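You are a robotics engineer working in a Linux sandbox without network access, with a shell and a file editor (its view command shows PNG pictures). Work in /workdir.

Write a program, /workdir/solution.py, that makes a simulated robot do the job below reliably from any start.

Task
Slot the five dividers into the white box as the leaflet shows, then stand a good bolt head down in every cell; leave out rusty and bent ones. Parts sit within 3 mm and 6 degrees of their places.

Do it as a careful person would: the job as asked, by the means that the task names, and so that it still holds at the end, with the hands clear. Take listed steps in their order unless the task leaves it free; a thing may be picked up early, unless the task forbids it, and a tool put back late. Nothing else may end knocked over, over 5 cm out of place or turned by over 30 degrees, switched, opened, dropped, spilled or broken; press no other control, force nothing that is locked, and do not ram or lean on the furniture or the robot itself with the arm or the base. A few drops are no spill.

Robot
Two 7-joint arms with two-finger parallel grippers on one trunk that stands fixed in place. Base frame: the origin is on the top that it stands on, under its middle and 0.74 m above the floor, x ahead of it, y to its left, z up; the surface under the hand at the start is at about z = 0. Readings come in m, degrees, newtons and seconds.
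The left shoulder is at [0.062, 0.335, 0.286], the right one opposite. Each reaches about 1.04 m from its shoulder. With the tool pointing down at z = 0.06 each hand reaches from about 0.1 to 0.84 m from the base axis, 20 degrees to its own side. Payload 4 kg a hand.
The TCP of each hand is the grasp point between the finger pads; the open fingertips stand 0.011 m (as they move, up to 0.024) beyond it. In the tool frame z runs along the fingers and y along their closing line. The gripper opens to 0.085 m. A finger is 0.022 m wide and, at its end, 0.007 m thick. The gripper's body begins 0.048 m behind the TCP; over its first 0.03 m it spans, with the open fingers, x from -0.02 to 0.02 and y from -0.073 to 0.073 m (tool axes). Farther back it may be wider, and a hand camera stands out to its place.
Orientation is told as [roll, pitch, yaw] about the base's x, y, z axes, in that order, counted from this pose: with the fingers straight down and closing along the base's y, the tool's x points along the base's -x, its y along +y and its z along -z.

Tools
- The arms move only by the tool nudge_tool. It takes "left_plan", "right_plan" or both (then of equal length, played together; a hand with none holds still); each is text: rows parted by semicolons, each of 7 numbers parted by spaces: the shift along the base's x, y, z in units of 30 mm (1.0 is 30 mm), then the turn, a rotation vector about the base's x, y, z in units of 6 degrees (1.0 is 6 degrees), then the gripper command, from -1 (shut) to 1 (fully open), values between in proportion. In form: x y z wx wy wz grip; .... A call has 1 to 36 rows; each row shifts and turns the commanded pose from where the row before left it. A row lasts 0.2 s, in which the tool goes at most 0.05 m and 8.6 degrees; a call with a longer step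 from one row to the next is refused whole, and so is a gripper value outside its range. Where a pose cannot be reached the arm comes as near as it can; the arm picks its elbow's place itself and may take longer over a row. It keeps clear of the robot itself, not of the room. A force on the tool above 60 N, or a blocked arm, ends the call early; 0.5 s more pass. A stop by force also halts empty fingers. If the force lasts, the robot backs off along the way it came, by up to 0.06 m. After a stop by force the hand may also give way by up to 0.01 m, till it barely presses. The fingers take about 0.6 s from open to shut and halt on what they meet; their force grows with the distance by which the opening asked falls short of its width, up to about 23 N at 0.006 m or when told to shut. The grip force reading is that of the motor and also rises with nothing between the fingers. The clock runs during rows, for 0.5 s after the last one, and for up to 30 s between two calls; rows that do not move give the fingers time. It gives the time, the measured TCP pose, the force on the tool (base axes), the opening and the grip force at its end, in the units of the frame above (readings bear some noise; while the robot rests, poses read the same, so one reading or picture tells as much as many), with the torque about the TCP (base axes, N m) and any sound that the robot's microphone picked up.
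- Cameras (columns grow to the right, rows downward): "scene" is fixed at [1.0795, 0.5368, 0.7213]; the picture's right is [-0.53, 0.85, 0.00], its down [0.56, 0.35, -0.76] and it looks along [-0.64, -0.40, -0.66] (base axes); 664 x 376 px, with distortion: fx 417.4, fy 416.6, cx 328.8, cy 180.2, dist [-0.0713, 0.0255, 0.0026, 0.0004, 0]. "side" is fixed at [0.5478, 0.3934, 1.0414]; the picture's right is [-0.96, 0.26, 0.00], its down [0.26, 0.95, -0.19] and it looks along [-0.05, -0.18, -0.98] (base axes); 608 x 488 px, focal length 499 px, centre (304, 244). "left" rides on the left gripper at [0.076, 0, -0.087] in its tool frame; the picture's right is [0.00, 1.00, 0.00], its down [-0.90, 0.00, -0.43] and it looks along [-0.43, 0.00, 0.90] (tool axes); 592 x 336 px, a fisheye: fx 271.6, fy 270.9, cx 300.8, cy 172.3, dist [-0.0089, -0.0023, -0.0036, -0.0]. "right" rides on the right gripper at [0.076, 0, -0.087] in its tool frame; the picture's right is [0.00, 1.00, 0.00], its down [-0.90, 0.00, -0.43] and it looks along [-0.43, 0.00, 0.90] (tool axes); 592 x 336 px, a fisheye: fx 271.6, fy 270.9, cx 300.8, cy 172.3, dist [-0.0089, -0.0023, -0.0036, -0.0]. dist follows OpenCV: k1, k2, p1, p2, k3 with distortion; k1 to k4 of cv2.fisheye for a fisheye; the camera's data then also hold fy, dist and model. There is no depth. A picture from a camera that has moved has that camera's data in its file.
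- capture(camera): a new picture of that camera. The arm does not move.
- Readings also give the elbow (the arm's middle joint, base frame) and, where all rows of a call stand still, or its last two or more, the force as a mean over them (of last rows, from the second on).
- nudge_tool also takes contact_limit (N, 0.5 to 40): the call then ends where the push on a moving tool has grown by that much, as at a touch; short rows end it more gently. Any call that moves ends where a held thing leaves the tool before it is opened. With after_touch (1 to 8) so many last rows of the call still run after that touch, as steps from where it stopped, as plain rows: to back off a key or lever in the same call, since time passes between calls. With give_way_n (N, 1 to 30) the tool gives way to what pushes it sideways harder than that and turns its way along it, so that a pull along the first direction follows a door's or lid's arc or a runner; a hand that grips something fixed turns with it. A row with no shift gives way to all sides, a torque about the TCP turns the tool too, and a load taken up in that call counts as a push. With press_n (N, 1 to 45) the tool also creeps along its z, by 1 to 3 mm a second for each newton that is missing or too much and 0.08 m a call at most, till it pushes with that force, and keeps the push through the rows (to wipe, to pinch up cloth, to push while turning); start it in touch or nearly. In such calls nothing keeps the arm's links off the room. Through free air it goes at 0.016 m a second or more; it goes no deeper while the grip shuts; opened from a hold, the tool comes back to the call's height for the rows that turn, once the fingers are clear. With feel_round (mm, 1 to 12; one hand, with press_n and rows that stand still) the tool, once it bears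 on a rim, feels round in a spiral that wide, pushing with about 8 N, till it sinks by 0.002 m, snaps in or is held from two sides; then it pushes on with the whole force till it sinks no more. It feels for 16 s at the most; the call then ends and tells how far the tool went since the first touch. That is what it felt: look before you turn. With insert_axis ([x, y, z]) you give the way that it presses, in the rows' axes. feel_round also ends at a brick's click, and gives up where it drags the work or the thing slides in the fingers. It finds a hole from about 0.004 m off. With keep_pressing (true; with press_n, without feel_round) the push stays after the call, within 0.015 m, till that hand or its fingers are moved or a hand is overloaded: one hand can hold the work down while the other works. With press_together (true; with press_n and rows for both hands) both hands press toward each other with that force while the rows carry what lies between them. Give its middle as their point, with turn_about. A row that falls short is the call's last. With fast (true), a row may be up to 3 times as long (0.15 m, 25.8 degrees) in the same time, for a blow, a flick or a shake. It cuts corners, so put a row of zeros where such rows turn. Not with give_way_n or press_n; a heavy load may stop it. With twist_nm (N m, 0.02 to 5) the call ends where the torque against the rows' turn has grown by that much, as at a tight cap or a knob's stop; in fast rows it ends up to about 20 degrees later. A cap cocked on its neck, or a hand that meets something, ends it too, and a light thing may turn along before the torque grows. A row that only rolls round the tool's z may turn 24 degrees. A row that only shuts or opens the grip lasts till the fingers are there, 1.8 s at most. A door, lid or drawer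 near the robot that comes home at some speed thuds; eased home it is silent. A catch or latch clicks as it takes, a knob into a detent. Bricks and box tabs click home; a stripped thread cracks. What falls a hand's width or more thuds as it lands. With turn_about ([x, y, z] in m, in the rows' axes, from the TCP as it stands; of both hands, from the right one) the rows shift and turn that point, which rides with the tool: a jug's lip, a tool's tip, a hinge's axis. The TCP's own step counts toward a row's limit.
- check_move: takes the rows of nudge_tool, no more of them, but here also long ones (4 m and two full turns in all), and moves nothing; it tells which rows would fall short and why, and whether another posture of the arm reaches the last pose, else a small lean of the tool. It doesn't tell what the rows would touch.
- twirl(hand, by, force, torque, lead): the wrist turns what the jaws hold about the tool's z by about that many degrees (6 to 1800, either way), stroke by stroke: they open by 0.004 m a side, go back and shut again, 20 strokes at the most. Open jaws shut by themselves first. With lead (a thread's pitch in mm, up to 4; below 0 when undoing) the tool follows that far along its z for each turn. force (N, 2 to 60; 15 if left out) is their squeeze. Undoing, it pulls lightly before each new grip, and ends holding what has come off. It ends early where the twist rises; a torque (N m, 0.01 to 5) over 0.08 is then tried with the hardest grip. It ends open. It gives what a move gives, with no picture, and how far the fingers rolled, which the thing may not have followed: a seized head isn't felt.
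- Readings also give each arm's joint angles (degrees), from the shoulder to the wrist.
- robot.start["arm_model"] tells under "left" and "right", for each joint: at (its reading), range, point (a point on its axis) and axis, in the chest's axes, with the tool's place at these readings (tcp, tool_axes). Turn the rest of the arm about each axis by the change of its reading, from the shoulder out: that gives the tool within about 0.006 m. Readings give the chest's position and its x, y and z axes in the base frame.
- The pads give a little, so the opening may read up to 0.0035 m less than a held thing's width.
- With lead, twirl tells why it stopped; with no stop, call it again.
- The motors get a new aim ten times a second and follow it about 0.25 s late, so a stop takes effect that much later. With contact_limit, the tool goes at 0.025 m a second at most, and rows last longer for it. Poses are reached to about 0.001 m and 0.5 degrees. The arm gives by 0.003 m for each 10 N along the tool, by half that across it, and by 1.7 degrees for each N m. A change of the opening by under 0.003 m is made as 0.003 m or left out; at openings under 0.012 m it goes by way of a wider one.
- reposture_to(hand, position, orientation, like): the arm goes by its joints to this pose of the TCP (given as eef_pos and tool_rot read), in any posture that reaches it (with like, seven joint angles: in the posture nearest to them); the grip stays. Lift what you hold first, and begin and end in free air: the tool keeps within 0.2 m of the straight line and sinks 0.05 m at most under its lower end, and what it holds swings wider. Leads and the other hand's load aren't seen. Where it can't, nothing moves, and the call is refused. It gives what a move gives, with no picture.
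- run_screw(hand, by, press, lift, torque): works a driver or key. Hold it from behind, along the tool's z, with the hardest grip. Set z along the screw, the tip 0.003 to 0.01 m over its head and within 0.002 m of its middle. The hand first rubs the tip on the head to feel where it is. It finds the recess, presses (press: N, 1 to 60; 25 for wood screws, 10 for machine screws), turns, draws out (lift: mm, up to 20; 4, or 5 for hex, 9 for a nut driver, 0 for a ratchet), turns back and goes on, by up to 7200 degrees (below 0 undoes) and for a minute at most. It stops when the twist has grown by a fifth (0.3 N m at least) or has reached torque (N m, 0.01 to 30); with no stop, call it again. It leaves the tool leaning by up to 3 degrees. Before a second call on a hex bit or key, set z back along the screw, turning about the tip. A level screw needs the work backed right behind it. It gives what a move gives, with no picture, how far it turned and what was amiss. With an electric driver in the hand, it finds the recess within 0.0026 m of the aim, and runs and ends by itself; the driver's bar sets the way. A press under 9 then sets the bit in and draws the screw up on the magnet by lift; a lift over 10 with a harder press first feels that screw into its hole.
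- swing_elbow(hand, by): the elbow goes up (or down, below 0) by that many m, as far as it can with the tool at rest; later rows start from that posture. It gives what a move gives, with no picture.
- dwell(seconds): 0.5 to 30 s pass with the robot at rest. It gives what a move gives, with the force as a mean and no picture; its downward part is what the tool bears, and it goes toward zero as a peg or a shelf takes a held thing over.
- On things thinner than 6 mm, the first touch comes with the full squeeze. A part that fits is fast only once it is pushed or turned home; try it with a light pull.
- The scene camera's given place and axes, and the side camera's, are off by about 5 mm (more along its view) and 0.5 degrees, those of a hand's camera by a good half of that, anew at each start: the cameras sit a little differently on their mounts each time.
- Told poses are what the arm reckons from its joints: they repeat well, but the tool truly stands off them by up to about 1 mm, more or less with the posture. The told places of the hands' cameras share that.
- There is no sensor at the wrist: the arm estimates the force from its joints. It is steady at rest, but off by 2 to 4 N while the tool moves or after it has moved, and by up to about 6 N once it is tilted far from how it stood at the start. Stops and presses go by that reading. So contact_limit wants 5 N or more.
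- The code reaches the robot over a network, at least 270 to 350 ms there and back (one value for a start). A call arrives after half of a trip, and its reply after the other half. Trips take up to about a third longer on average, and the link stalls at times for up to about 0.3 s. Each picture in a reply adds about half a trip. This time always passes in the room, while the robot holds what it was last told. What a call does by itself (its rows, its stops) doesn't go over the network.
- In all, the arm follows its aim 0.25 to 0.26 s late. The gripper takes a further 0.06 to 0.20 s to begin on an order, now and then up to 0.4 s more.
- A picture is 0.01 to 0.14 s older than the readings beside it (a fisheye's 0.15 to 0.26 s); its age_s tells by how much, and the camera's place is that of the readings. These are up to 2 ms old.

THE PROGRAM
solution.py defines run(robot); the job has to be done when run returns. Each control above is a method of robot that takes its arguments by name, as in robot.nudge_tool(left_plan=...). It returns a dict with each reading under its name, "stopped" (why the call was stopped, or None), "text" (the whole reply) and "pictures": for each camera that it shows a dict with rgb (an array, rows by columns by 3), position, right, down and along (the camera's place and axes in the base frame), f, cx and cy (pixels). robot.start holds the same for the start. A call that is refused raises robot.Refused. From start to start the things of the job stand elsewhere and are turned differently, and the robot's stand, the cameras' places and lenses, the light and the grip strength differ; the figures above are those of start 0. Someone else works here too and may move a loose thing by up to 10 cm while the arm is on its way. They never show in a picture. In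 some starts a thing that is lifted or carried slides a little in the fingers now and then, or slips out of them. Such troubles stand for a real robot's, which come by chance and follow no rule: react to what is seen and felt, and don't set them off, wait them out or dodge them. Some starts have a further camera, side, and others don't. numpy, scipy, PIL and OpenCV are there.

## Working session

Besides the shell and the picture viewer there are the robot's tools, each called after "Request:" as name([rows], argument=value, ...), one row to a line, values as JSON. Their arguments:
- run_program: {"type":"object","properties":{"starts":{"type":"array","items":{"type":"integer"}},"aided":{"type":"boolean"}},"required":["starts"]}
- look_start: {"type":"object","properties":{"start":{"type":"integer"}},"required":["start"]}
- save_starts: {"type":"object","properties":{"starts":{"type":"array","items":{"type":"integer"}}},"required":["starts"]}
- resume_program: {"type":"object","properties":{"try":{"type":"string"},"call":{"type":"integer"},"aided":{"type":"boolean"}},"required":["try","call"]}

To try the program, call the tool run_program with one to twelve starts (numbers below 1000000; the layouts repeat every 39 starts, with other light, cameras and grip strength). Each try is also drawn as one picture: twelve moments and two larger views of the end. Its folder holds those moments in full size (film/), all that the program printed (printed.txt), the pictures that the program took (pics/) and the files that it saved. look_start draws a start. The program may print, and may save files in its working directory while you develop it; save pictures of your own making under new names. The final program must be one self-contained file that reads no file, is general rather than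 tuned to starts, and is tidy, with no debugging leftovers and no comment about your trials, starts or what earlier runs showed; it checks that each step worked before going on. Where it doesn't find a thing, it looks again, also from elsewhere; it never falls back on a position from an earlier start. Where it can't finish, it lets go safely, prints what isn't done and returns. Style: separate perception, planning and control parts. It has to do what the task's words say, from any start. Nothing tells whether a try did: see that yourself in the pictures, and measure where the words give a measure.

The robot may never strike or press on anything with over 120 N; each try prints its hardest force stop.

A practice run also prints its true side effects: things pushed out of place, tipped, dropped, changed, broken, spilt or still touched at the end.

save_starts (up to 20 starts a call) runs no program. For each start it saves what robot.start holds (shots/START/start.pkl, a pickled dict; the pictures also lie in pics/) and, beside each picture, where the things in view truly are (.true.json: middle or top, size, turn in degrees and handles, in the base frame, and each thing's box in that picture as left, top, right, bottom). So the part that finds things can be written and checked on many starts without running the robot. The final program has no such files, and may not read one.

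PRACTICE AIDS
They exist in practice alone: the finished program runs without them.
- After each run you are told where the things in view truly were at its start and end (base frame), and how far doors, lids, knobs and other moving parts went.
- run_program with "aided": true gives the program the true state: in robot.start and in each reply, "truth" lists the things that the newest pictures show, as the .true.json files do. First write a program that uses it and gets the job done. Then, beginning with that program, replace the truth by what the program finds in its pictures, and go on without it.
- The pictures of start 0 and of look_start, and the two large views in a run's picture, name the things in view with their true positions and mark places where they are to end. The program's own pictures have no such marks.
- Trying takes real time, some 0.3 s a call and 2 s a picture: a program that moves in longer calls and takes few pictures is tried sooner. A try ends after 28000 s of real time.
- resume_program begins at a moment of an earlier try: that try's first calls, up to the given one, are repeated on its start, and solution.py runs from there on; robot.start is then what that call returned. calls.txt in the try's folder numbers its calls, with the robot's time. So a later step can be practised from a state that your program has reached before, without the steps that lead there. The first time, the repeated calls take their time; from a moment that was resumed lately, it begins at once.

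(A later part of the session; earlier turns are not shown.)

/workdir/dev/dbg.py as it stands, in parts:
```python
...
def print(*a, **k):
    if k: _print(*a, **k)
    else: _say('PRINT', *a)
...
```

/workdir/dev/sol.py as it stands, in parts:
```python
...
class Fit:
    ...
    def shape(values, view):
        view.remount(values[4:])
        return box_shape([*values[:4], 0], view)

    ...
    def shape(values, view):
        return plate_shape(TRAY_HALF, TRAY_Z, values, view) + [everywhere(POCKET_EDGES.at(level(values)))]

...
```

Request:
run_program(starts=[63,64,65,66,67,68,69,70,71,72,73,74])

```text
start 63: the program ran to its end; ended at 670 s after 358 calls; force stops 0; side effects: none; picture: runs/028_start63/film.png
truly, at the start (base frame, m): short divider middle [0.57, -0.239, 0.036], turned 82.0 degrees; short divider middle [0.534, -0.234, 0.036], turned 82.0 degrees; short divider middle [0.499, -0.228, 0.036], turned 82.0 degrees; long divider middle [0.463, -0.223, 0.036], turned 82.0 degrees; long divider middle [0.428, -0.218, 0.036], turned 82.0 degrees; bright long bolt middle [0.57, 0.128, 0.046], turned 79.0 degrees; bright long bolt middle [0.57, 0.22, 0.046], turned 72.0 degrees; bright long bolt middle [0.57, 0.266, 0.046], turned 80.0 degrees; bright long bolt middle [0.57, 0.312, 0.046], turned 102.0 degrees; bright long bolt middle [0.52, 0.128, 0.046], turned 77.0 degrees; bright long bolt middle [0.52, 0.174, 0.046], turned 100.0 degrees; bright long bolt middle [0.52, 0.22, 0.046], turned 79.0 degrees; bright long bolt middle [0.52, 0.312, 0.046], turned 91.0 degrees; bright long bolt middle [0.47, 0.128, 0.046], turned 109.0 degrees; bright long bolt middle [0.47, 0.174, 0.046], turned 65.0 degrees; bright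 long bolt middle [0.47, 0.266, 0.046], turned 71.0 degrees
truly, at the end (base frame, m): short divider middle [0.521, -0.058, 0.038], turned 0.0 degrees; short divider middle [0.521, -0.026, 0.038], turned 0.0 degrees; short divider middle [0.521, 0.007, 0.038], turned 0.0 degrees; long divider middle [0.537, -0.026, 0.038], turned 90.0 degrees; long divider middle [0.504, -0.026, 0.038], turned 90.0 degrees; bright long bolt middle [0.554, -0.076, 0.048], turned 91.0 degrees; bright long bolt middle [0.553, -0.043, 0.048], turned 90.0 degrees; bright long bolt middle [0.553, -0.01, 0.048], turned 90.0 degrees; bright long bolt middle [0.487, -0.075, 0.048], turned 90.0 degrees; bright long bolt middle [0.487, -0.043, 0.048], turned 90.0 degrees; bright long bolt middle [0.519, -0.042, 0.048], turned 90.0 degrees; bright long bolt middle [0.488, 0.023, 0.048], turned 89.0 degrees; bright long bolt middle [0.554, 0.023, 0.048], turned 90.0 degrees; bright long bolt middle [0.519, -0.075, 0.048], turned 90.0 degrees; bright long bolt middle [0.488, -0.009, 0.048], turned 89.0 degrees; bright long bolt middle [0.521, -0.01, 0.048], turned 90.0 degrees
Trouble: stopped in row 5 (left hand): the held thing left the tool; the commanded pose is now the measured one
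Trouble: stopped in row 4 (left hand): the held thing left the tool; the commanded pose is now the measured one
Trouble: stopped in row 4 (left hand): the held thing left the tool; the commanded pose is now the measured one
All five dividers and twelve bolts are in place.

start 64: the program ran to its end; ended at 1397 s after 583 calls; force stops 0; side effects: none; picture: runs/028_start64/film.png
truly, at the start (base frame, m): short divider middle [0.585, -0.174, 0.036], turned 102.0 degrees; short divider middle [0.55, -0.181, 0.036], turned 102.0 degrees; short divider middle [0.515, -0.189, 0.036], turned 102.0 degrees; long divider middle [0.48, -0.196, 0.036], turned 102.0 degrees; long divider middle [0.444, -0.203, 0.036], turned 102.0 degrees; bright long bolt middle [0.57, 0.178, 0.046], turned 79.0 degrees; bright long bolt middle [0.57, 0.27, 0.046], turned 72.0 degrees; bright long bolt middle [0.57, 0.316, 0.046], turned 80.0 degrees; bright long bolt middle [0.57, 0.362, 0.046], turned 102.0 degrees; bright long bolt middle [0.52, 0.178, 0.046], turned 77.0 degrees; bright long bolt middle [0.52, 0.224, 0.046], turned 100.0 degrees; bright long bolt middle [0.52, 0.27, 0.046], turned 79.0 degrees; bright long bolt middle [0.52, 0.362, 0.046], turned 91.0 degrees; bright long bolt middle [0.47, 0.178, 0.046], turned 109.0 degrees; bright long bolt middle [0.47, 0.224, 0.046], turned 65.0 degrees; bright long bolt middle [0.47, 0.316, 0.046], turned 71.0 degrees
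truly, at the end (base frame, m): short divider middle [0.52, 0.026, 0.038], turned -180.0 degrees; short divider middle [0.52, 0.059, 0.038], turned 0.0 degrees; short divider middle [0.521, -0.008, 0.038], turned 0.0 degrees; long divider middle [0.537, 0.025, 0.038], turned 90.0 degrees; long divider middle [0.504, 0.025, 0.038], turned 90.0 degrees; bright long bolt middle [0.487, 0.042, 0.048], turned 90.0 degrees; bright long bolt middle [0.519, 0.041, 0.048], turned 91.0 degrees; bright long bolt middle [0.52, 0.075, 0.048], turned 90.0 degrees; bright long bolt middle [0.552, 0.075, 0.048], turned 90.0 degrees; bright long bolt middle [0.486, -0.024, 0.048], turned 91.0 degrees; bright long bolt middle [0.521, -0.023, 0.048], turned -90.0 degrees; bright long bolt middle [0.552, -0.024, 0.048], turned 90.0 degrees; bright long bolt middle [0.552, 0.041, 0.048], turned 90.0 degrees; bright long bolt middle [0.52, 0.01, 0.048], turned 89.0 degrees; bright long bolt middle [0.487, 0.008, 0.048], turned 91.0 degrees; bright long bolt middle [0.487, 0.075, 0.048], turned 91.0 degrees
Trouble: stopped in row 5 (right hand): the held thing left the tool; the commanded pose is now the measured one
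Trouble: no hand got to a fallen part, so it was pushed along
Picking up a fallen part for the short divider at (+0, +0) mm from the box's middle
Trouble: stopped in row 6 (left hand): the held thing left the tool; the commanded pose is now the measured one
Picking up a fallen part for the bolt at (-50, +0) mm from the box's middle
All five dividers and twelve bolts are in place.

start 65: the program ran to its end; ended at 574 s after 299 calls; force stops 0; side effects: none; picture: runs/028_start65/film.png
truly, at the start (base frame, m): short divider middle [0.721, 0.249, 0.036], turned -166.0 degrees; short divider middle [0.729, 0.214, 0.036], turned -166.0 degrees; short divider middle [0.738, 0.179, 0.036], turned -166.0 degrees; long divider middle [0.747, 0.144, 0.036], turned -166.0 degrees; long divider middle [0.756, 0.109, 0.036], turned -166.0 degrees; bright long bolt middle [0.372, 0.22, 0.046], turned 169.0 degrees; bright long bolt middle [0.28, 0.22, 0.046], turned 162.0 degrees; bright long bolt middle [0.234, 0.22, 0.046], turned 170.0 degrees; bright long bolt middle [0.188, 0.22, 0.046], turned -168.0 degrees; bright long bolt middle [0.372, 0.17, 0.046], turned 167.0 degrees; bright long bolt middle [0.326, 0.17, 0.046], turned -170.0 degrees; bright long bolt middle [0.28, 0.17, 0.046], turned 169.0 degrees; bright long bolt middle [0.188, 0.17, 0.046], turned -179.0 degrees; bright long bolt middle [0.372, 0.12, 0.046], turned -161.0 degrees; bright long bolt middle [0.326, 0.12, 0.046], turned 155.0 degrees; bright long bolt middle [0.234, 0.12, 0.046], turned 161.0 degrees
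truly, at the end (base frame, m): short divider middle [0.559, 0.171, 0.038], turned 90.0 degrees; short divider middle [0.526, 0.171, 0.038], turned 90.0 degrees; short divider middle [0.493, 0.171, 0.038], turned 90.0 degrees; long divider middle [0.526, 0.187, 0.038], turned 180.0 degrees; long divider middle [0.526, 0.154, 0.038], turned 180.0 degrees; bright long bolt middle [0.574, 0.203, 0.048], turned 179.0 degrees; bright long bolt middle [0.575, 0.171, 0.048], turned 179.0 degrees; bright long bolt middle [0.477, 0.17, 0.048], turned 180.0 degrees; bright long bolt middle [0.51, 0.137, 0.048], turned -180.0 degrees; bright long bolt middle [0.51, 0.203, 0.048], turned -179.0 degrees; bright long bolt middle [0.543, 0.171, 0.048], turned 179.0 degrees; bright long bolt middle [0.477, 0.203, 0.048], turned 180.0 degrees; bright long bolt middle [0.477, 0.137, 0.048], turned -180.0 degrees; bright long bolt middle [0.51, 0.171, 0.048], turned -180.0 degrees; bright long bolt middle [0.543, 0.137, 0.048], turned 179.0 degrees; bright long bolt middle [0.576, 0.138, 0.048], turned 179.0 degrees
All five dividers and twelve bolts are in place.

start 66: the program ran to its end; ended at 562 s after 298 calls; force stops 0; side effects: none; picture: runs/028_start66/film.png
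truly, at the start (base frame, m): short divider middle [0.763, 0.247, 0.036], turned 174.0 degrees; short divider middle [0.759, 0.211, 0.036], turned 174.0 degrees; short divider middle [0.756, 0.175, 0.036], turned 174.0 degrees; long divider middle [0.752, 0.139, 0.036], turned 174.0 degrees; long divider middle [0.749, 0.103, 0.036], turned 174.0 degrees; bright long bolt middle [0.37, 0.216, 0.046], turned 169.0 degrees; bright long bolt middle [0.278, 0.215, 0.046], turned 163.0 degrees; bright long bolt middle [0.232, 0.214, 0.046], turned 170.0 degrees; bright long bolt middle [0.186, 0.214, 0.046], turned -167.0 degrees; bright long bolt middle [0.371, 0.166, 0.046], turned 168.0 degrees; bright long bolt middle [0.325, 0.165, 0.046], turned -170.0 degrees; bright long bolt middle [0.279, 0.165, 0.046], turned 170.0 degrees; bright long bolt middle [0.187, 0.164, 0.046], turned -178.0 degrees; bright long bolt middle [0.371, 0.116, 0.046], turned -161.0 degrees; bright long bolt middle [0.325, 0.115, 0.046], turned 156.0 degrees; bright long bolt middle [0.233, 0.114, 0.046], turned 161.0 degrees
truly, at the end (base frame, m): short divider middle [0.558, 0.169, 0.038], turned 90.0 degrees; short divider middle [0.526, 0.17, 0.038], turned 90.0 degrees; short divider middle [0.492, 0.17, 0.038], turned 90.0 degrees; long divider middle [0.525, 0.186, 0.038], turned 180.0 degrees; long divider middle [0.525, 0.154, 0.038], turned 180.0 degrees; bright long bolt middle [0.574, 0.203, 0.048], turned 179.0 degrees; bright long bolt middle [0.575, 0.171, 0.048], turned 179.0 degrees; bright long bolt middle [0.475, 0.169, 0.048], turned 180.0 degrees; bright long bolt middle [0.508, 0.137, 0.048], turned 180.0 degrees; bright long bolt middle [0.508, 0.203, 0.048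], turned 180.0 degrees; bright long bolt middle [0.541, 0.17, 0.048], turned 180.0 degrees; bright long bolt middle [0.476, 0.203, 0.048], turned 180.0 degrees; bright long bolt middle [0.475, 0.136, 0.048], turned 179.0 degrees; bright long bolt middle [0.508, 0.17, 0.048], turned -179.0 degrees; bright long bolt middle [0.542, 0.137, 0.048], turned 180.0 degrees; bright long bolt middle [0.575, 0.137, 0.048], turned 179.0 degrees
All five dividers and twelve bolts are in place.

start 67: the program ran to its end; ended at 684 s after 370 calls; force stops 0; side effects: none; picture: runs/028_start67/film.png
truly, at the start (base frame, m): short divider middle [0.627, -0.085, 0.036], turned 128.0 degrees; short divider middle [0.599, -0.107, 0.036], turned 128.0 degrees; short divider middle [0.571, -0.129, 0.036], turned 128.0 degrees; long divider middle [0.542, -0.151, 0.036], turned 128.0 degrees; long divider middle [0.514, -0.174, 0.036], turned 128.0 degrees; bright long bolt middle [0.348, 0.175, 0.046], turned 124.0 degrees; bright long bolt middle [0.283, 0.24, 0.046], turned 117.0 degrees; bright long bolt middle [0.25, 0.273, 0.046], turned 125.0 degrees; bright long bolt middle [0.218, 0.305, 0.046], turned 147.0 degrees; bright long bolt middle [0.313, 0.14, 0.046], turned 122.0 degrees; bright long bolt middle [0.28, 0.173, 0.046], turned 145.0 degrees; bright long bolt middle [0.247, 0.205, 0.046], turned 124.0 degrees; bright long bolt middle [0.182, 0.27, 0.046], turned 136.0 degrees; bright long bolt middle [0.277, 0.105, 0.046], turned 154.0 degrees; bright long bolt middle [0.245, 0.137, 0.046], turned 110.0 degrees; bright long bolt middle [0.18, 0.202, 0.046], turned 116.0 degrees
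truly, at the end (base frame, m): short divider middle [0.421, 0.032, 0.038], turned -136.0 degrees; short divider middle [0.397, 0.055, 0.038], turned -135.0 degrees; short divider middle [0.444, 0.008, 0.038], turned -135.0 degrees; long divider middle [0.409, 0.02, 0.038], turned 135.0 degrees; long divider middle [0.432, 0.043, 0.038], turned 135.0 degrees; bright long bolt middle [0.433, 0.066, 0.048], turned 134.0 degrees; bright long bolt middle [0.456, 0.043, 0.048], turned 135.0 degrees; bright long bolt middle [0.386, 0.066, 0.048], turned 134.0 degrees; bright long bolt middle [0.431, -0.027, 0.048], turned 135.0 degrees; bright long bolt middle [0.409, 0.043, 0.048], turned 134.0 degrees; bright long bolt middle [0.409, -0.004, 0.048], turned 134.0 degrees; bright long bolt middle [0.41, 0.09, 0.048], turned 134.0 degrees; bright long bolt middle [0.456, -0.003, 0.048], turned 135.0 degrees; bright long bolt middle [0.386, 0.02, 0.048], turned 135.0 degrees; bright long bolt middle [0.432, 0.02, 0.048], turned 135.0 degrees; bright long bolt middle [0.363, 0.043, 0.048], turned 135.0 degrees
Trouble: stopped in row 4 (left hand): the held thing left the tool; the commanded pose is now the measured one
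Trouble: stopped in row 5 (right hand): the held thing left the tool; the commanded pose is now the measured one
Trouble: stopped in row 4 (right hand): the held thing left the tool; the commanded pose is now the measured one
All five dividers and twelve bolts are in place.

start 68: the program ran to its end; ended at 582 s after 309 calls; force stops 0; side effects: none; picture: runs/028_start68/film.png
truly, at the start (base frame, m): short divider middle [0.747, 0.244, 0.036], turned 179.0 degrees; short divider middle [0.746, 0.208, 0.036], turned 179.0 degrees; short divider middle [0.746, 0.172, 0.036], turned 179.0 degrees; long divider middle [0.745, 0.136, 0.036], turned 179.0 degrees; long divider middle [0.744, 0.1, 0.036], turned 179.0 degrees; bright long bolt middle [0.372, 0.22, 0.046], turned 169.0 degrees; bright long bolt middle [0.28, 0.22, 0.046], turned 162.0 degrees; bright long bolt middle [0.234, 0.22, 0.046], turned 170.0 degrees; bright long bolt middle [0.188, 0.22, 0.046], turned -168.0 degrees; bright long bolt middle [0.372, 0.17, 0.046], turned 167.0 degrees; bright long bolt middle [0.326, 0.17, 0.046], turned -170.0 degrees; bright long bolt middle [0.28, 0.17, 0.046], turned 169.0 degrees; bright long bolt middle [0.188, 0.17, 0.046], turned -179.0 degrees; bright long bolt middle [0.372, 0.12, 0.046], turned -161.0 degrees; bright long bolt middle [0.326, 0.12, 0.046], turned 155.0 degrees; bright long bolt middle [0.234, 0.12, 0.046], turned 161.0 degrees
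truly, at the end (base frame, m): short divider middle [0.558, 0.17, 0.038], turned 90.0 degrees; short divider middle [0.525, 0.17, 0.038], turned 90.0 degrees; short divider middle [0.493, 0.17, 0.038], turned 90.0 degrees; long divider middle [0.525, 0.187, 0.038], turned -180.0 degrees; long divider middle [0.525, 0.153, 0.038], turned -180.0 degrees; bright long bolt middle [0.575, 0.203, 0.048], turned 179.0 degrees; bright long bolt middle [0.574, 0.17, 0.048], turned -180.0 degrees; bright long bolt middle [0.475, 0.169, 0.048], turned -180.0 degrees; bright long bolt middle [0.509, 0.137, 0.048], turned 180.0 degrees; bright long bolt middle [0.509, 0.203, 0.048], turned 179.0 degrees; bright long bolt middle [0.542, 0.171, 0.048], turned 180.0 degrees; bright long bolt middle [0.476, 0.204, 0.048], turned 180.0 degrees; bright long bolt middle [0.476, 0.137, 0.048], turned 180.0 degrees; bright long bolt middle [0.509, 0.171, 0.048], turned 179.0 degrees; bright long bolt middle [0.542, 0.138, 0.048], turned -179.0 degrees; bright long bolt middle [0.575, 0.137, 0.048], turned 180.0 degrees
Trouble: stopped in row 5 (left hand): the held thing left the tool; the commanded pose is now the measured one
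All five dividers and twelve bolts are in place.

start 69: the program ran to its end; ended at 543 s after 291 calls; force stops 0; side effects: none; picture: runs/028_start69/film.png
truly, at the start (base frame, m): short divider middle [0.591, -0.122, 0.036], turned 101.0 degrees; short divider middle [0.555, -0.128, 0.036], turned 101.0 degrees; short divider middle [0.52, -0.135, 0.036], turned 101.0 degrees; long divider middle [0.484, -0.141, 0.036], turned 101.0 degrees; long divider middle [0.449, -0.148, 0.036], turned 101.0 degrees; bright long bolt middle [0.57, 0.228, 0.046], turned 79.0 degrees; bright long bolt middle [0.57, 0.32, 0.046], turned 72.0 degrees; bright long bolt middle [0.57, 0.366, 0.046], turned 80.0 degrees; bright long bolt middle [0.57, 0.412, 0.046], turned 102.0 degrees; bright long bolt middle [0.52, 0.228, 0.046], turned 77.0 degrees; bright long bolt middle [0.52, 0.274, 0.046], turned 100.0 degrees; bright long bolt middle [0.52, 0.32, 0.046], turned 79.0 degrees; bright long bolt middle [0.52, 0.412, 0.046], turned 91.0 degrees; bright long bolt middle [0.47, 0.228, 0.046], turned 109.0 degrees; bright long bolt middle [0.47, 0.274, 0.046], turned 65.0 degrees; bright long bolt middle [0.47, 0.366, 0.046], turned 71.0 degrees
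truly, at the end (base frame, m): short divider middle [0.52, 0.041, 0.038], turned 0.0 degrees; short divider middle [0.52, 0.108, 0.038], turned -180.0 degrees; short divider middle [0.52, 0.075, 0.038], turned -180.0 degrees; long divider middle [0.504, 0.075, 0.038], turned 90.0 degrees; long divider middle [0.537, 0.075, 0.038], turned 90.0 degrees; bright long bolt middle [0.487, 0.091, 0.048], turned 89.0 degrees; bright long bolt middle [0.52, 0.091, 0.048], turned 90.0 degrees; bright long bolt middle [0.52, 0.124, 0.048], turned 90.0 degrees; bright long bolt middle [0.553, 0.124, 0.048], turned 90.0 degrees; bright long bolt middle [0.487, 0.058, 0.048], turned 90.0 degrees; bright long bolt middle [0.519, 0.058, 0.048], turned 90.0 degrees; bright long bolt middle [0.553, 0.025, 0.048], turned 90.0 degrees; bright long bolt middle [0.553, 0.091, 0.048], turned 90.0 degrees; bright long bolt middle [0.487, 0.024, 0.048], turned 90.0 degrees; bright long bolt middle [0.52, 0.025, 0.048], turned 89.0 degrees; bright long bolt middle [0.487, 0.123, 0.048], turned 90.0 degrees
All five dividers and twelve bolts are in place.

start 70: the program ran to its end; ended at 565 s after 305 calls; force stops 0; side effects: none; picture: runs/028_start70/film.png
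truly, at the start (base frame, m): short divider middle [0.755, 0.23, 0.036], turned 165.0 degrees; short divider middle [0.746, 0.195, 0.036], turned 165.0 degrees; short divider middle [0.736, 0.16, 0.036], turned 165.0 degrees; long divider middle [0.727, 0.126, 0.036], turned 165.0 degrees; long divider middle [0.717, 0.091, 0.036], turned 165.0 degrees; bright long bolt middle [0.372, 0.22, 0.046], turned 169.0 degrees; bright long bolt middle [0.28, 0.22, 0.046], turned 162.0 degrees; bright long bolt middle [0.234, 0.22, 0.046], turned 170.0 degrees; bright long bolt middle [0.188, 0.22, 0.046], turned -168.0 degrees; bright long bolt middle [0.372, 0.17, 0.046], turned 167.0 degrees; bright long bolt middle [0.326, 0.17, 0.046], turned -170.0 degrees; bright long bolt middle [0.28, 0.17, 0.046], turned 169.0 degrees; bright long bolt middle [0.188, 0.17, 0.046], turned -179.0 degrees; bright long bolt middle [0.372, 0.12, 0.046], turned -161.0 degrees; bright long bolt middle [0.326, 0.12, 0.046], turned 155.0 degrees; bright long bolt middle [0.234, 0.12, 0.046], turned 161.0 degrees
truly, at the end (base frame, m): short divider middle [0.559, 0.17, 0.038], turned 90.0 degrees; short divider middle [0.526, 0.169, 0.038], turned 90.0 degrees; short divider middle [0.493, 0.17, 0.038], turned 90.0 degrees; long divider middle [0.526, 0.186, 0.038], turned 180.0 degrees; long divider middle [0.526, 0.153, 0.038], turned 180.0 degrees; bright long bolt middle [0.575, 0.204, 0.048], turned 180.0 degrees; bright long bolt middle [0.575, 0.17, 0.048], turned 179.0 degrees; bright long bolt middle [0.476, 0.168, 0.048], turned -179.0 degrees; bright long bolt middle [0.51, 0.136, 0.048], turned -180.0 degrees; bright long bolt middle [0.509, 0.203, 0.048], turned -180.0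 degrees; bright long bolt middle [0.542, 0.17, 0.048], turned -180.0 degrees; bright long bolt middle [0.476, 0.203, 0.048], turned -180.0 degrees; bright long bolt middle [0.477, 0.137, 0.048], turned -180.0 degrees; bright long bolt middle [0.509, 0.171, 0.048], turned 180.0 degrees; bright long bolt middle [0.542, 0.137, 0.048], turned -180.0 degrees; bright long bolt middle [0.575, 0.137, 0.048], turned 179.0 degrees
The bolt at (-50, -33) mm from the box's middle sits badly; setting it again.
All five dividers and twelve bolts are in place.

start 71: the program ran to its end; ended at 619 s after 333 calls; force stops 0; side effects: none; picture: runs/028_start71/film.png
truly, at the start (base frame, m): short divider middle [0.739, 0.251, 0.036], turned -179.0 degrees; short divider middle [0.739, 0.215, 0.036], turned -179.0 degrees; short divider middle [0.74, 0.179, 0.036], turned -179.0 degrees; long divider middle [0.741, 0.143, 0.036], turned -179.0 degrees; long divider middle [0.742, 0.107, 0.036], turned -179.0 degrees; bright long bolt middle [0.372, 0.22, 0.046], turned 169.0 degrees; bright long bolt middle [0.28, 0.22, 0.046], turned 162.0 degrees; bright long bolt middle [0.234, 0.22, 0.046], turned 170.0 degrees; bright long bolt middle [0.188, 0.22, 0.046], turned -168.0 degrees; bright long bolt middle [0.372, 0.17, 0.046], turned 167.0 degrees; bright long bolt middle [0.326, 0.17, 0.046], turned -170.0 degrees; bright long bolt middle [0.28, 0.17, 0.046], turned 169.0 degrees; bright long bolt middle [0.188, 0.17, 0.046], turned -179.0 degrees; bright long bolt middle [0.372, 0.12, 0.046], turned -161.0 degrees; bright long bolt middle [0.326, 0.12, 0.046], turned 155.0 degrees; bright long bolt middle [0.234, 0.12, 0.046], turned 161.0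 degrees
truly, at the end (base frame, m): short divider middle [0.558, 0.17, 0.038], turned 91.0 degrees; short divider middle [0.525, 0.17, 0.038], turned 90.0 degrees; short divider middle [0.492, 0.17, 0.038], turned 91.0 degrees; long divider middle [0.525, 0.187, 0.038], turned -180.0 degrees; long divider middle [0.525, 0.153, 0.038], turned -179.0 degrees; bright long bolt middle [0.476, 0.137, 0.048], turned -179.0 degrees; bright long bolt middle [0.542, 0.204, 0.048], turned 180.0 degrees; bright long bolt middle [0.509, 0.137, 0.048], turned -180.0 degrees; bright long bolt middle [0.542, 0.136, 0.048], turned -179.0 degrees; bright long bolt middle [0.574, 0.171, 0.048], turned 180.0 degrees; bright long bolt middle [0.575, 0.137, 0.048], turned -180.0 degrees; bright long bolt middle [0.541, 0.171, 0.048], turned -179.0 degrees; bright long bolt middle [0.476, 0.17, 0.048], turned -179.0 degrees; bright long bolt middle [0.476, 0.204, 0.048], turned -180.0 degrees; bright long bolt middle [0.509, 0.17, 0.048], turned -179.0 degrees; bright long bolt middle [0.508, 0.203, 0.048], turned -179.0 degrees
Trouble: stopped in row 4 (left hand): the held thing left the tool; the commanded pose is now the measured one
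All five dividers and twelve bolts are in place.

start 72: the program ran to its end; ended at 637 s after 353 calls; force stops 0; side effects: none; picture: runs/028_start72/film.png
truly, at the start (base frame, m): short divider middle [0.72, 0.222, 0.036], turned -165.0 degrees; short divider middle [0.729, 0.187, 0.036], turned -165.0 degrees; short divider middle [0.739, 0.152, 0.036], turned -165.0 degrees; long divider middle [0.748, 0.117, 0.036], turned -165.0 degrees; long divider middle [0.757, 0.083, 0.036], turned -165.0 degrees; bright long bolt middle [0.372, 0.22, 0.046], turned 169.0 degrees; bright long bolt middle [0.28, 0.22, 0.046], turned 162.0 degrees; bright long bolt middle [0.234, 0.22, 0.046], turned 170.0 degrees; bright long bolt middle [0.188, 0.22, 0.046], turned -168.0 degrees; bright long bolt middle [0.372, 0.17, 0.046], turned 167.0 degrees; bright long bolt middle [0.326, 0.17, 0.046], turned -170.0 degrees; bright long bolt middle [0.28, 0.17, 0.046], turned 169.0 degrees; bright long bolt middle [0.188, 0.17, 0.046], turned -179.0 degrees; bright long bolt middle [0.372, 0.12, 0.046], turned -161.0 degrees; bright long bolt middle [0.326, 0.12, 0.046], turned 155.0 degrees; bright long bolt middle [0.234, 0.12, 0.046], turned 161.0 degrees
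truly, at the end (base frame, m): short divider middle [0.559, 0.17, 0.038], turned 90.0 degrees; short divider middle [0.526, 0.17, 0.038], turned 90.0 degrees; short divider middle [0.493, 0.17, 0.038], turned 90.0 degrees; long divider middle [0.526, 0.187, 0.038], turned 180.0 degrees; long divider middle [0.526, 0.154, 0.038], turned 180.0 degrees; bright long bolt middle [0.575, 0.203, 0.048], turned 180.0 degrees; bright long bolt middle [0.476, 0.137, 0.048], turned 180.0 degrees; bright long bolt middle [0.476, 0.169, 0.048], turned -180.0 degrees; bright long bolt middle [0.542, 0.135, 0.048], turned -180.0 degrees; bright long bolt middle [0.575, 0.17, 0.048], turned 179.0 degrees; bright long bolt middle [0.576, 0.136, 0.048], turned 180.0 degrees; bright long bolt middle [0.543, 0.17, 0.048], turned -179.0 degrees; bright long bolt middle [0.509, 0.136, 0.048], turned -179.0 degrees; bright long bolt middle [0.476, 0.203, 0.048], turned 179.0 degrees; bright long bolt middle [0.509, 0.171, 0.048], turned -179.0 degrees; bright long bolt middle [0.508, 0.203, 0.048], turned 180.0 degrees
Trouble: stopped in row 6 (left hand): the held thing left the tool; the commanded pose is now the measured one
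The bolt at (-50, +0) mm from the box's middle sits badly; setting it again.
All five dividers and twelve bolts are in place.

start 73: the program ran to its end; ended at 619 s after 336 calls; force stops 0; side effects: none; picture: runs/028_start73/film.png
truly, at the start (base frame, m): short divider middle [0.753, 0.218, 0.036], turned -178.0 degrees; short divider middle [0.754, 0.182, 0.036], turned -178.0 degrees; short divider middle [0.756, 0.146, 0.036], turned -178.0 degrees; long divider middle [0.757, 0.11, 0.036], turned -178.0 degrees; long divider middle [0.759, 0.074, 0.036], turned -178.0 degrees; bright long bolt middle [0.372, 0.22, 0.046], turned 169.0 degrees; bright long bolt middle [0.28, 0.22, 0.046], turned 162.0 degrees; bright long bolt middle [0.234, 0.22, 0.046], turned 170.0 degrees; bright long bolt middle [0.188, 0.22, 0.046], turned -168.0 degrees; bright long bolt middle [0.372, 0.17, 0.046], turned 167.0 degrees; bright long bolt middle [0.326, 0.17, 0.046], turned -170.0 degrees; bright long bolt middle [0.28, 0.17, 0.046], turned 169.0 degrees; bright long bolt middle [0.188, 0.17, 0.046], turned -179.0 degrees; bright long bolt middle [0.372, 0.12, 0.046], turned -161.0 degrees; bright long bolt middle [0.326, 0.12, 0.046], turned 155.0 degrees; bright long bolt middle [0.234, 0.12, 0.046], turned 161.0 degrees
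truly, at the end (base frame, m): short divider middle [0.559, 0.17, 0.038], turned 90.0 degrees; short divider middle [0.526, 0.17, 0.038], turned 90.0 degrees; short divider middle [0.493, 0.17, 0.038], turned 90.0 degrees; long divider middle [0.526, 0.187, 0.038], turned 180.0 degrees; long divider middle [0.526, 0.154, 0.038], turned 180.0 degrees; bright long bolt middle [0.575, 0.203, 0.048], turned -180.0 degrees; bright long bolt middle [0.575, 0.17, 0.048], turned 179.0 degrees; bright long bolt middle [0.477, 0.169, 0.048], turned 180.0 degrees; bright long bolt middle [0.509, 0.137, 0.048], turned -180.0 degrees; bright long bolt middle [0.509, 0.204, 0.048], turned 180.0 degrees; bright long bolt middle [0.543, 0.17, 0.048], turned 179.0 degrees; bright long bolt middle [0.476, 0.204, 0.048], turned -180.0 degrees; bright long bolt middle [0.476, 0.136, 0.048], turned -180.0 degrees; bright long bolt middle [0.51, 0.171, 0.048], turned 179.0 degrees; bright long bolt middle [0.542, 0.137, 0.048], turned 179.0 degrees; bright long bolt middle [0.575, 0.137, 0.048], turned -179.0 degrees
Trouble: stopped in row 4 (right hand): the held thing left the tool; the commanded pose is now the measured one
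All five dividers and twelve bolts are in place.

start 74: the program ran to its end; ended at 569 s after 294 calls; force stops 0; side effects: none; picture: runs/028_start74/film.png
truly, at the start (base frame, m): short divider middle [0.73, 0.237, 0.036], turned -164.0 degrees; short divider middle [0.739, 0.203, 0.036], turned -164.0 degrees; short divider middle [0.749, 0.168, 0.036], turned -164.0 degrees; long divider middle [0.759, 0.133, 0.036], turned -164.0 degrees; long divider middle [0.768, 0.098, 0.036], turned -164.0 degrees; bright long bolt middle [0.372, 0.22, 0.046], turned 169.0 degrees; bright long bolt middle [0.28, 0.22, 0.046], turned 162.0 degrees; bright long bolt middle [0.234, 0.22, 0.046], turned 170.0 degrees; bright long bolt middle [0.188, 0.22, 0.046], turned -168.0 degrees; bright long bolt middle [0.372, 0.17, 0.046], turned 167.0 degrees; bright long bolt middle [0.326, 0.17, 0.046], turned -170.0 degrees; bright long bolt middle [0.28, 0.17, 0.046], turned 169.0 degrees; bright long bolt middle [0.188, 0.17, 0.046], turned -179.0 degrees; bright long bolt middle [0.372, 0.12, 0.046], turned -161.0 degrees; bright long bolt middle [0.326, 0.12, 0.046], turned 155.0 degrees; bright long bolt middle [0.234, 0.12, 0.046], turned 161.0 degrees
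truly, at the end (base frame, m): short divider middle [0.559, 0.169, 0.038], turned 90.0 degrees; short divider middle [0.525, 0.169, 0.038], turned 90.0 degrees; short divider middle [0.493, 0.169, 0.038], turned 90.0 degrees; long divider middle [0.526, 0.185, 0.038], turned 180.0 degrees; long divider middle [0.525, 0.153, 0.038], turned 180.0 degrees; bright long bolt middle [0.575, 0.203, 0.048], turned 179.0 degrees; bright long bolt middle [0.574, 0.169, 0.048], turned 180.0 degrees; bright long bolt middle [0.476, 0.169, 0.048], turned -180.0 degrees; bright long bolt middle [0.509, 0.136, 0.048], turned -179.0 degrees; bright long bolt middle [0.509, 0.203, 0.048], turned 179.0 degrees; bright long bolt middle [0.542, 0.169, 0.048], turned 180.0 degrees; bright long bolt middle [0.476, 0.202, 0.048], turned 180.0 degrees; bright long bolt middle [0.476, 0.136, 0.048], turned -179.0 degrees; bright long bolt middle [0.51, 0.17, 0.048], turned 180.0 degrees; bright long bolt middle [0.542, 0.136, 0.048], turned 180.0 degrees; bright long bolt middle [0.575, 0.137, 0.048], turned 179.0 degrees
All five dividers and twelve bolts are in place.
```

```bash
cd /workdir; md5sum solution.py; ls runs/028_start63 runs/028_start63/film; sed -n 1,80p src/p0_head.py
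```

```text
63c729b56b86aa9f2492c3eb354a45f8  solution.py
runs/028_start63:
calls.txt
film
film.png
pics
printed.txt
solution.py

runs/028_start63/film:
00_0s.png
01_37s.png
02_65s.png
03_97s.png
04_126s.png
05_160s.png
06_206s.png
07_262s.png
08_329s.png
09_438s.png
10_548s.png
11_670s.png
"""Slot five dividers into a box, then stand a good bolt head down in each of its twelve cells.

Lengths are in metres and angles in radians. The file has four parts: the parts' shapes,
perception, planning and control.
"""
from contextlib import suppress
from dataclasses import dataclass, replace
from functools import cache, cached_property, partial
from itertools import chain, islice, permutations, product

import cv2
import numpy as np
from scipy.ndimage import gaussian_filter1d, map_coordinates, maximum_filter
from scipy.spatial import KDTree
from scipy.spatial.transform import Rotation

deg = np.radians
UP = np.array([0.0, 0.0, 1.0])

# ======================================================================================
# Shapes of the parts and of the hand
# ======================================================================================

RIM_Z = 0.063
RIM_INNER = (0.0675, 0.051)
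RIM_OUTER = (0.0705, 0.054)
FLOOR_Z = 0.014
CELL_PITCH = 0.033
CELL_HALF = 0.015

NEST_HALF = (0.090, 0.072)
NEST_Z = 0.010

LEAFLET_GAP = 0.18
LEAFLET_LEAN = deg(29)
LEAFLET_Z = 0.27

PLATE_Z = 0.012
RACK_HALF = (0.080, 0.095)
RACK_Z = 0.010
RACK_PITCH = 0.036
RAILS_HALF = (0.040, 0.009)
RAILS_Z = 0.0255
TRAY_HALF = (0.1172, 0.0772)
TRAY_Z = 0.023
POCKET_RADIUS = 0.015
POCKETS = [(0.046 * i, 0.050 * j) for i in range(-2, 3) for j in range(-1, 2)]

DIVIDER_LENGTH = {"long": 0.134, "short": 0.101}
DIVIDER_HEIGHT = 0.048
DIVIDER_THICKNESS = 0.003
CHAMFER = (0.0025, 0.0045)
SLOT_MOUTH = 0.0043
SLOTS = {"long": CELL_PITCH * np.array([-1.0, 0.0, 1.0]), "short": CELL_PITCH * np.array([-0.5, 0.5])}

BOLT_LENGTH = 0.068
SHANK_RADIUS = 0.006
TIP_RADIUS = 0.005
HEAD_HALF = (0.013, 0.006)
HEAD_HEIGHT = 0.008

HOLDER = {"long": "rack", "short": "rack", "bolt": "tray"}
HEIGHT = {"long": DIVIDER_HEIGHT, "short": DIVIDER_HEIGHT, "bolt": BOLT_LENGTH}
THICKNESS = {"long": DIVIDER_THICKNESS, "short": DIVIDER_THICKNESS, "bolt": 2 * SHANK_RADIUS}

FULL_OPENING = 0.085
FINGER_REACH = 0.024
PAD_HALF = 0.011
GRIP_DEPTH = 0.015
PINCH_AT = np.array([0.0, 0.0, FINGER_REACH - GRIP_DEPTH / 2])
CAMERA_AT = np.array([0.0763, 0.0, -0.086])
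TOOL_DOWN = np.diag([-1.0, 1.0, -1.0])


def rotation(axis, angle):
    """The matrix of a turn about "x", "y" or "z"; a stack of them for an array of angles."""
    angle = np.asarray(angle, float)
    return Rotation.from_euler(axis, angle.reshape(-1, 1)).as_matrix().reshape(*angle.shape, 3, 3)
```

View /workdir/runs/028_start64/film.png

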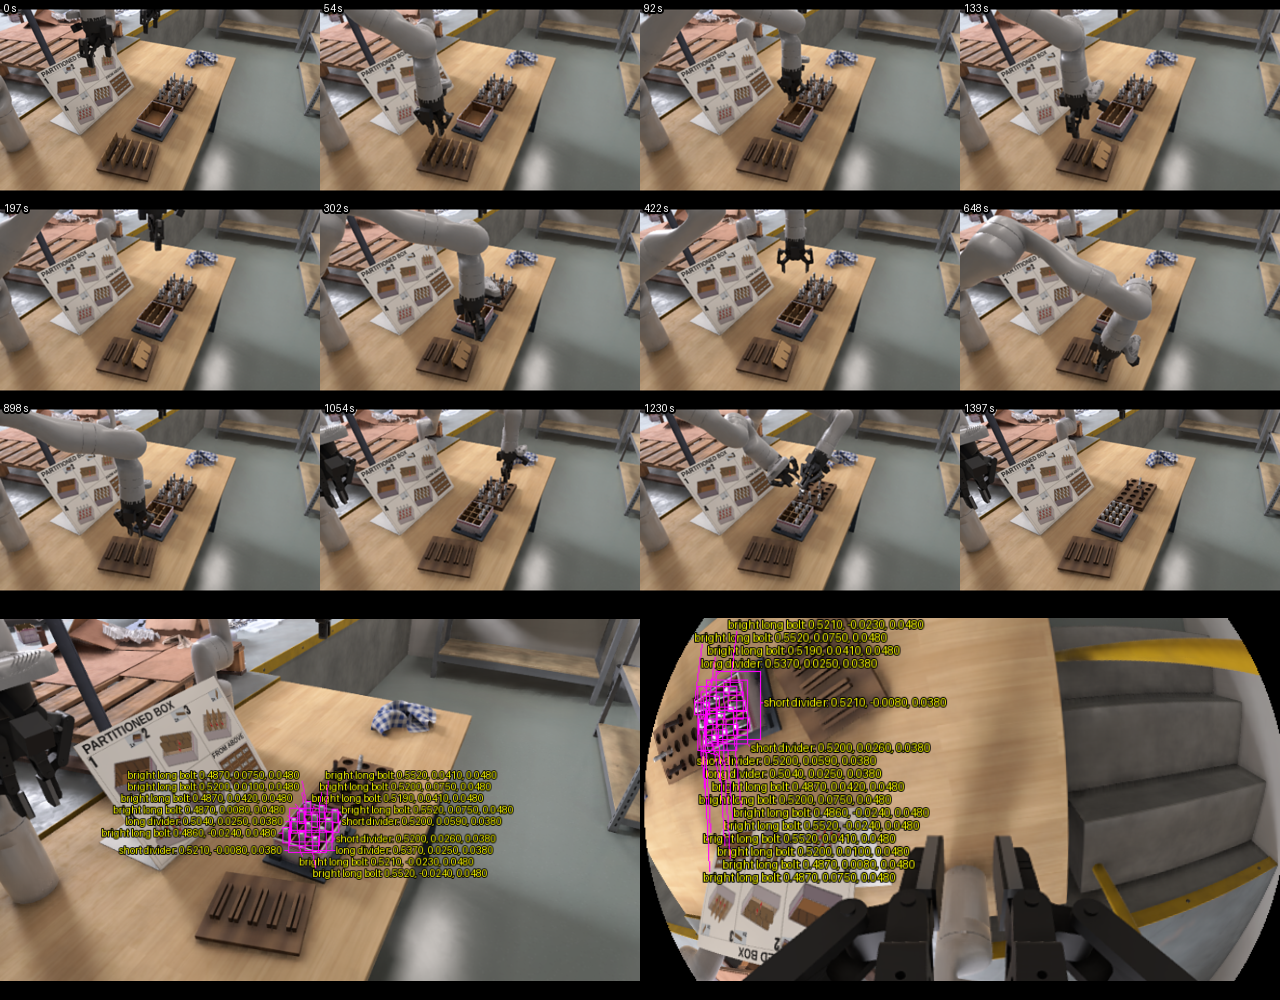

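```bash
cd /workdir; mkdir -p view; python - <<'E'
import glob,cv2,numpy as np,json
for grp,name in ((range(63,69),'a'),(range(69,75),'b')):
    tiles=[]
    for s in grp:
        fs=sorted(glob.glob(f'runs/028_start{s}/pics/*.png'))
        im=cv2.imread(fs[-1]); im=im[:290,110:490]; im=cv2.resize(im,None,fx=1.5,fy=1.5,interpolation=cv2.INTER_CUBIC)
        cv2.putText(im,f'{s} {fs[-1].split("/")[-1]}',(5,20),0,0.6,(0,255,255),2); tiles.append(im)
    h=min(t.shape[0] for t in tiles); w=min(t.shape[1] for t in tiles)
    tiles=[t[:h,:w] for t in tiles]
    cv2.imwrite(f'view/end028_{name}.png',np.vstack([np.hstack(tiles[:3]),np.hstack(tiles[3:])]))
E
ls runs/028_start63/pics | tail -4
```

```text
399_left.json
399_left.png
401_left.json
401_left.png
```

View /workdir/view/end028_a.png

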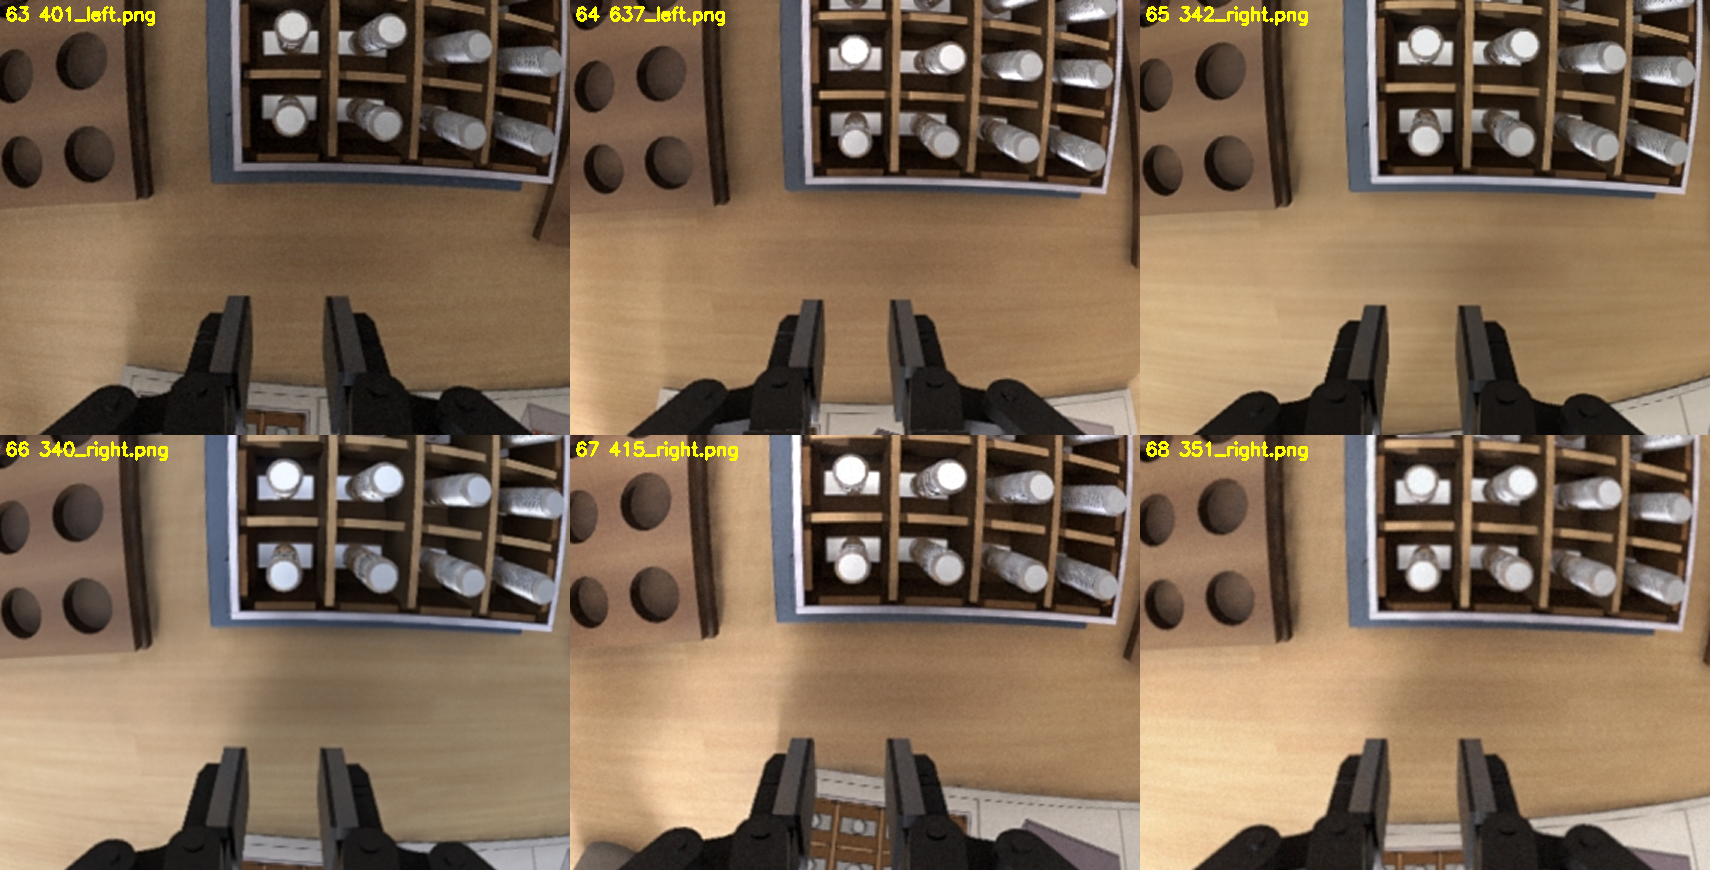

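View /workdir/view/end028_b.png

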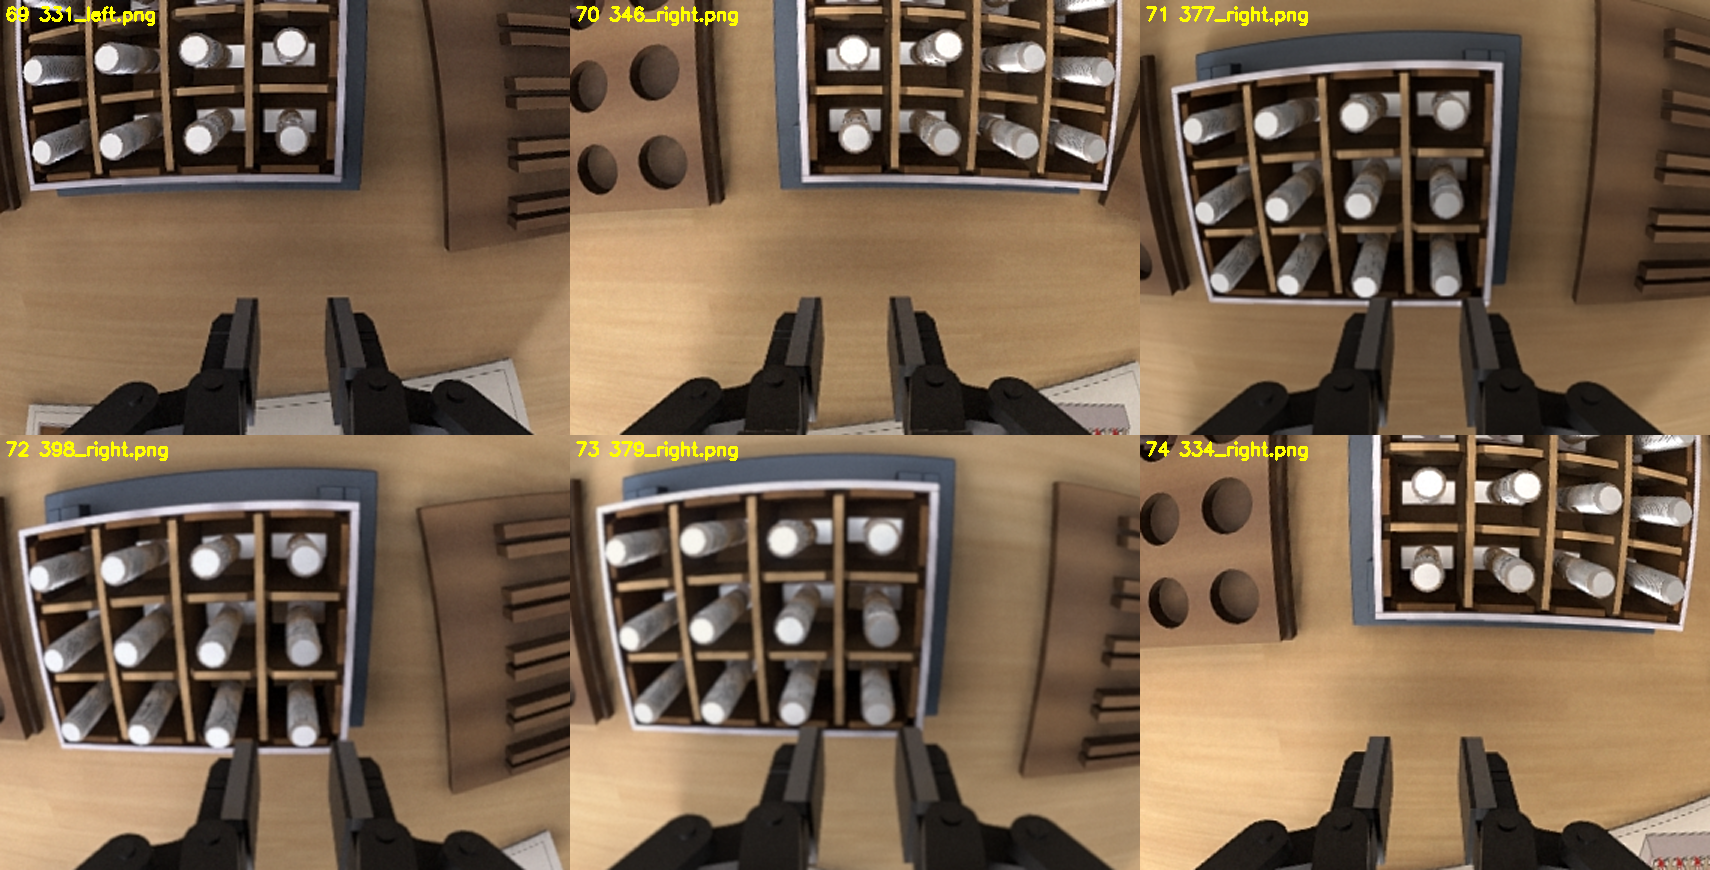

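```bash
cd /workdir; python - <<'E'
import glob,cv2,numpy as np
tiles=[]
for s in range(63,75):
    f=sorted(glob.glob(f'runs/028_start{s}/film/*.png'))[-1]
    im=cv2.imread(f); print(s,f,im.shape)
    cv2.putText(im,str(s),(5,22),0,0.8,(0,255,255),2); tiles.append(cv2.resize(im,(640,362)))
cv2.imwrite('view/end028_film.png',np.vstack([np.hstack(tiles[i:i+3]) for i in range(0,12,3)]))
E
head -c 1500 runs/028_start63/printed.txt; tail -5 runs/028_start63/calls.txt | cut -c1-200
```

```text
63 runs/028_start63/film/11_670s.png (400, 640, 3)
64 runs/028_start64/film/11_1397s.png (400, 640, 3)
65 runs/028_start65/film/11_574s.png (400, 640, 3)
66 runs/028_start66/film/11_562s.png (400, 640, 3)
67 runs/028_start67/film/11_684s.png (400, 640, 3)
68 runs/028_start68/film/11_582s.png (400, 640, 3)
69 runs/028_start69/film/11_543s.png (400, 640, 3)
70 runs/028_start70/film/11_565s.png (400, 640, 3)
71 runs/028_start71/film/11_619s.png (400, 640, 3)
72 runs/028_start72/film/11_637s.png (400, 640, 3)
73 runs/028_start73/film/11_619s.png (400, 640, 3)
74 runs/028_start74/film/11_569s.png (400, 640, 3)
Trouble: stopped in row 5 (left hand): the held thing left the tool; the commanded pose is now the measured one
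Trouble: stopped in row 4 (left hand): the held thing left the tool; the commanded pose is now the measured one
Trouble: stopped in row 4 (left hand): the held thing left the tool; the commanded pose is now the measured one
All five dividers and twelve bolts are in place.
354 661.1 s capture
355 662.8 s nudge_tool
356 663.2 s capture
357 665.0 s nudge_tool
358 669.7 s nudge_tool
```

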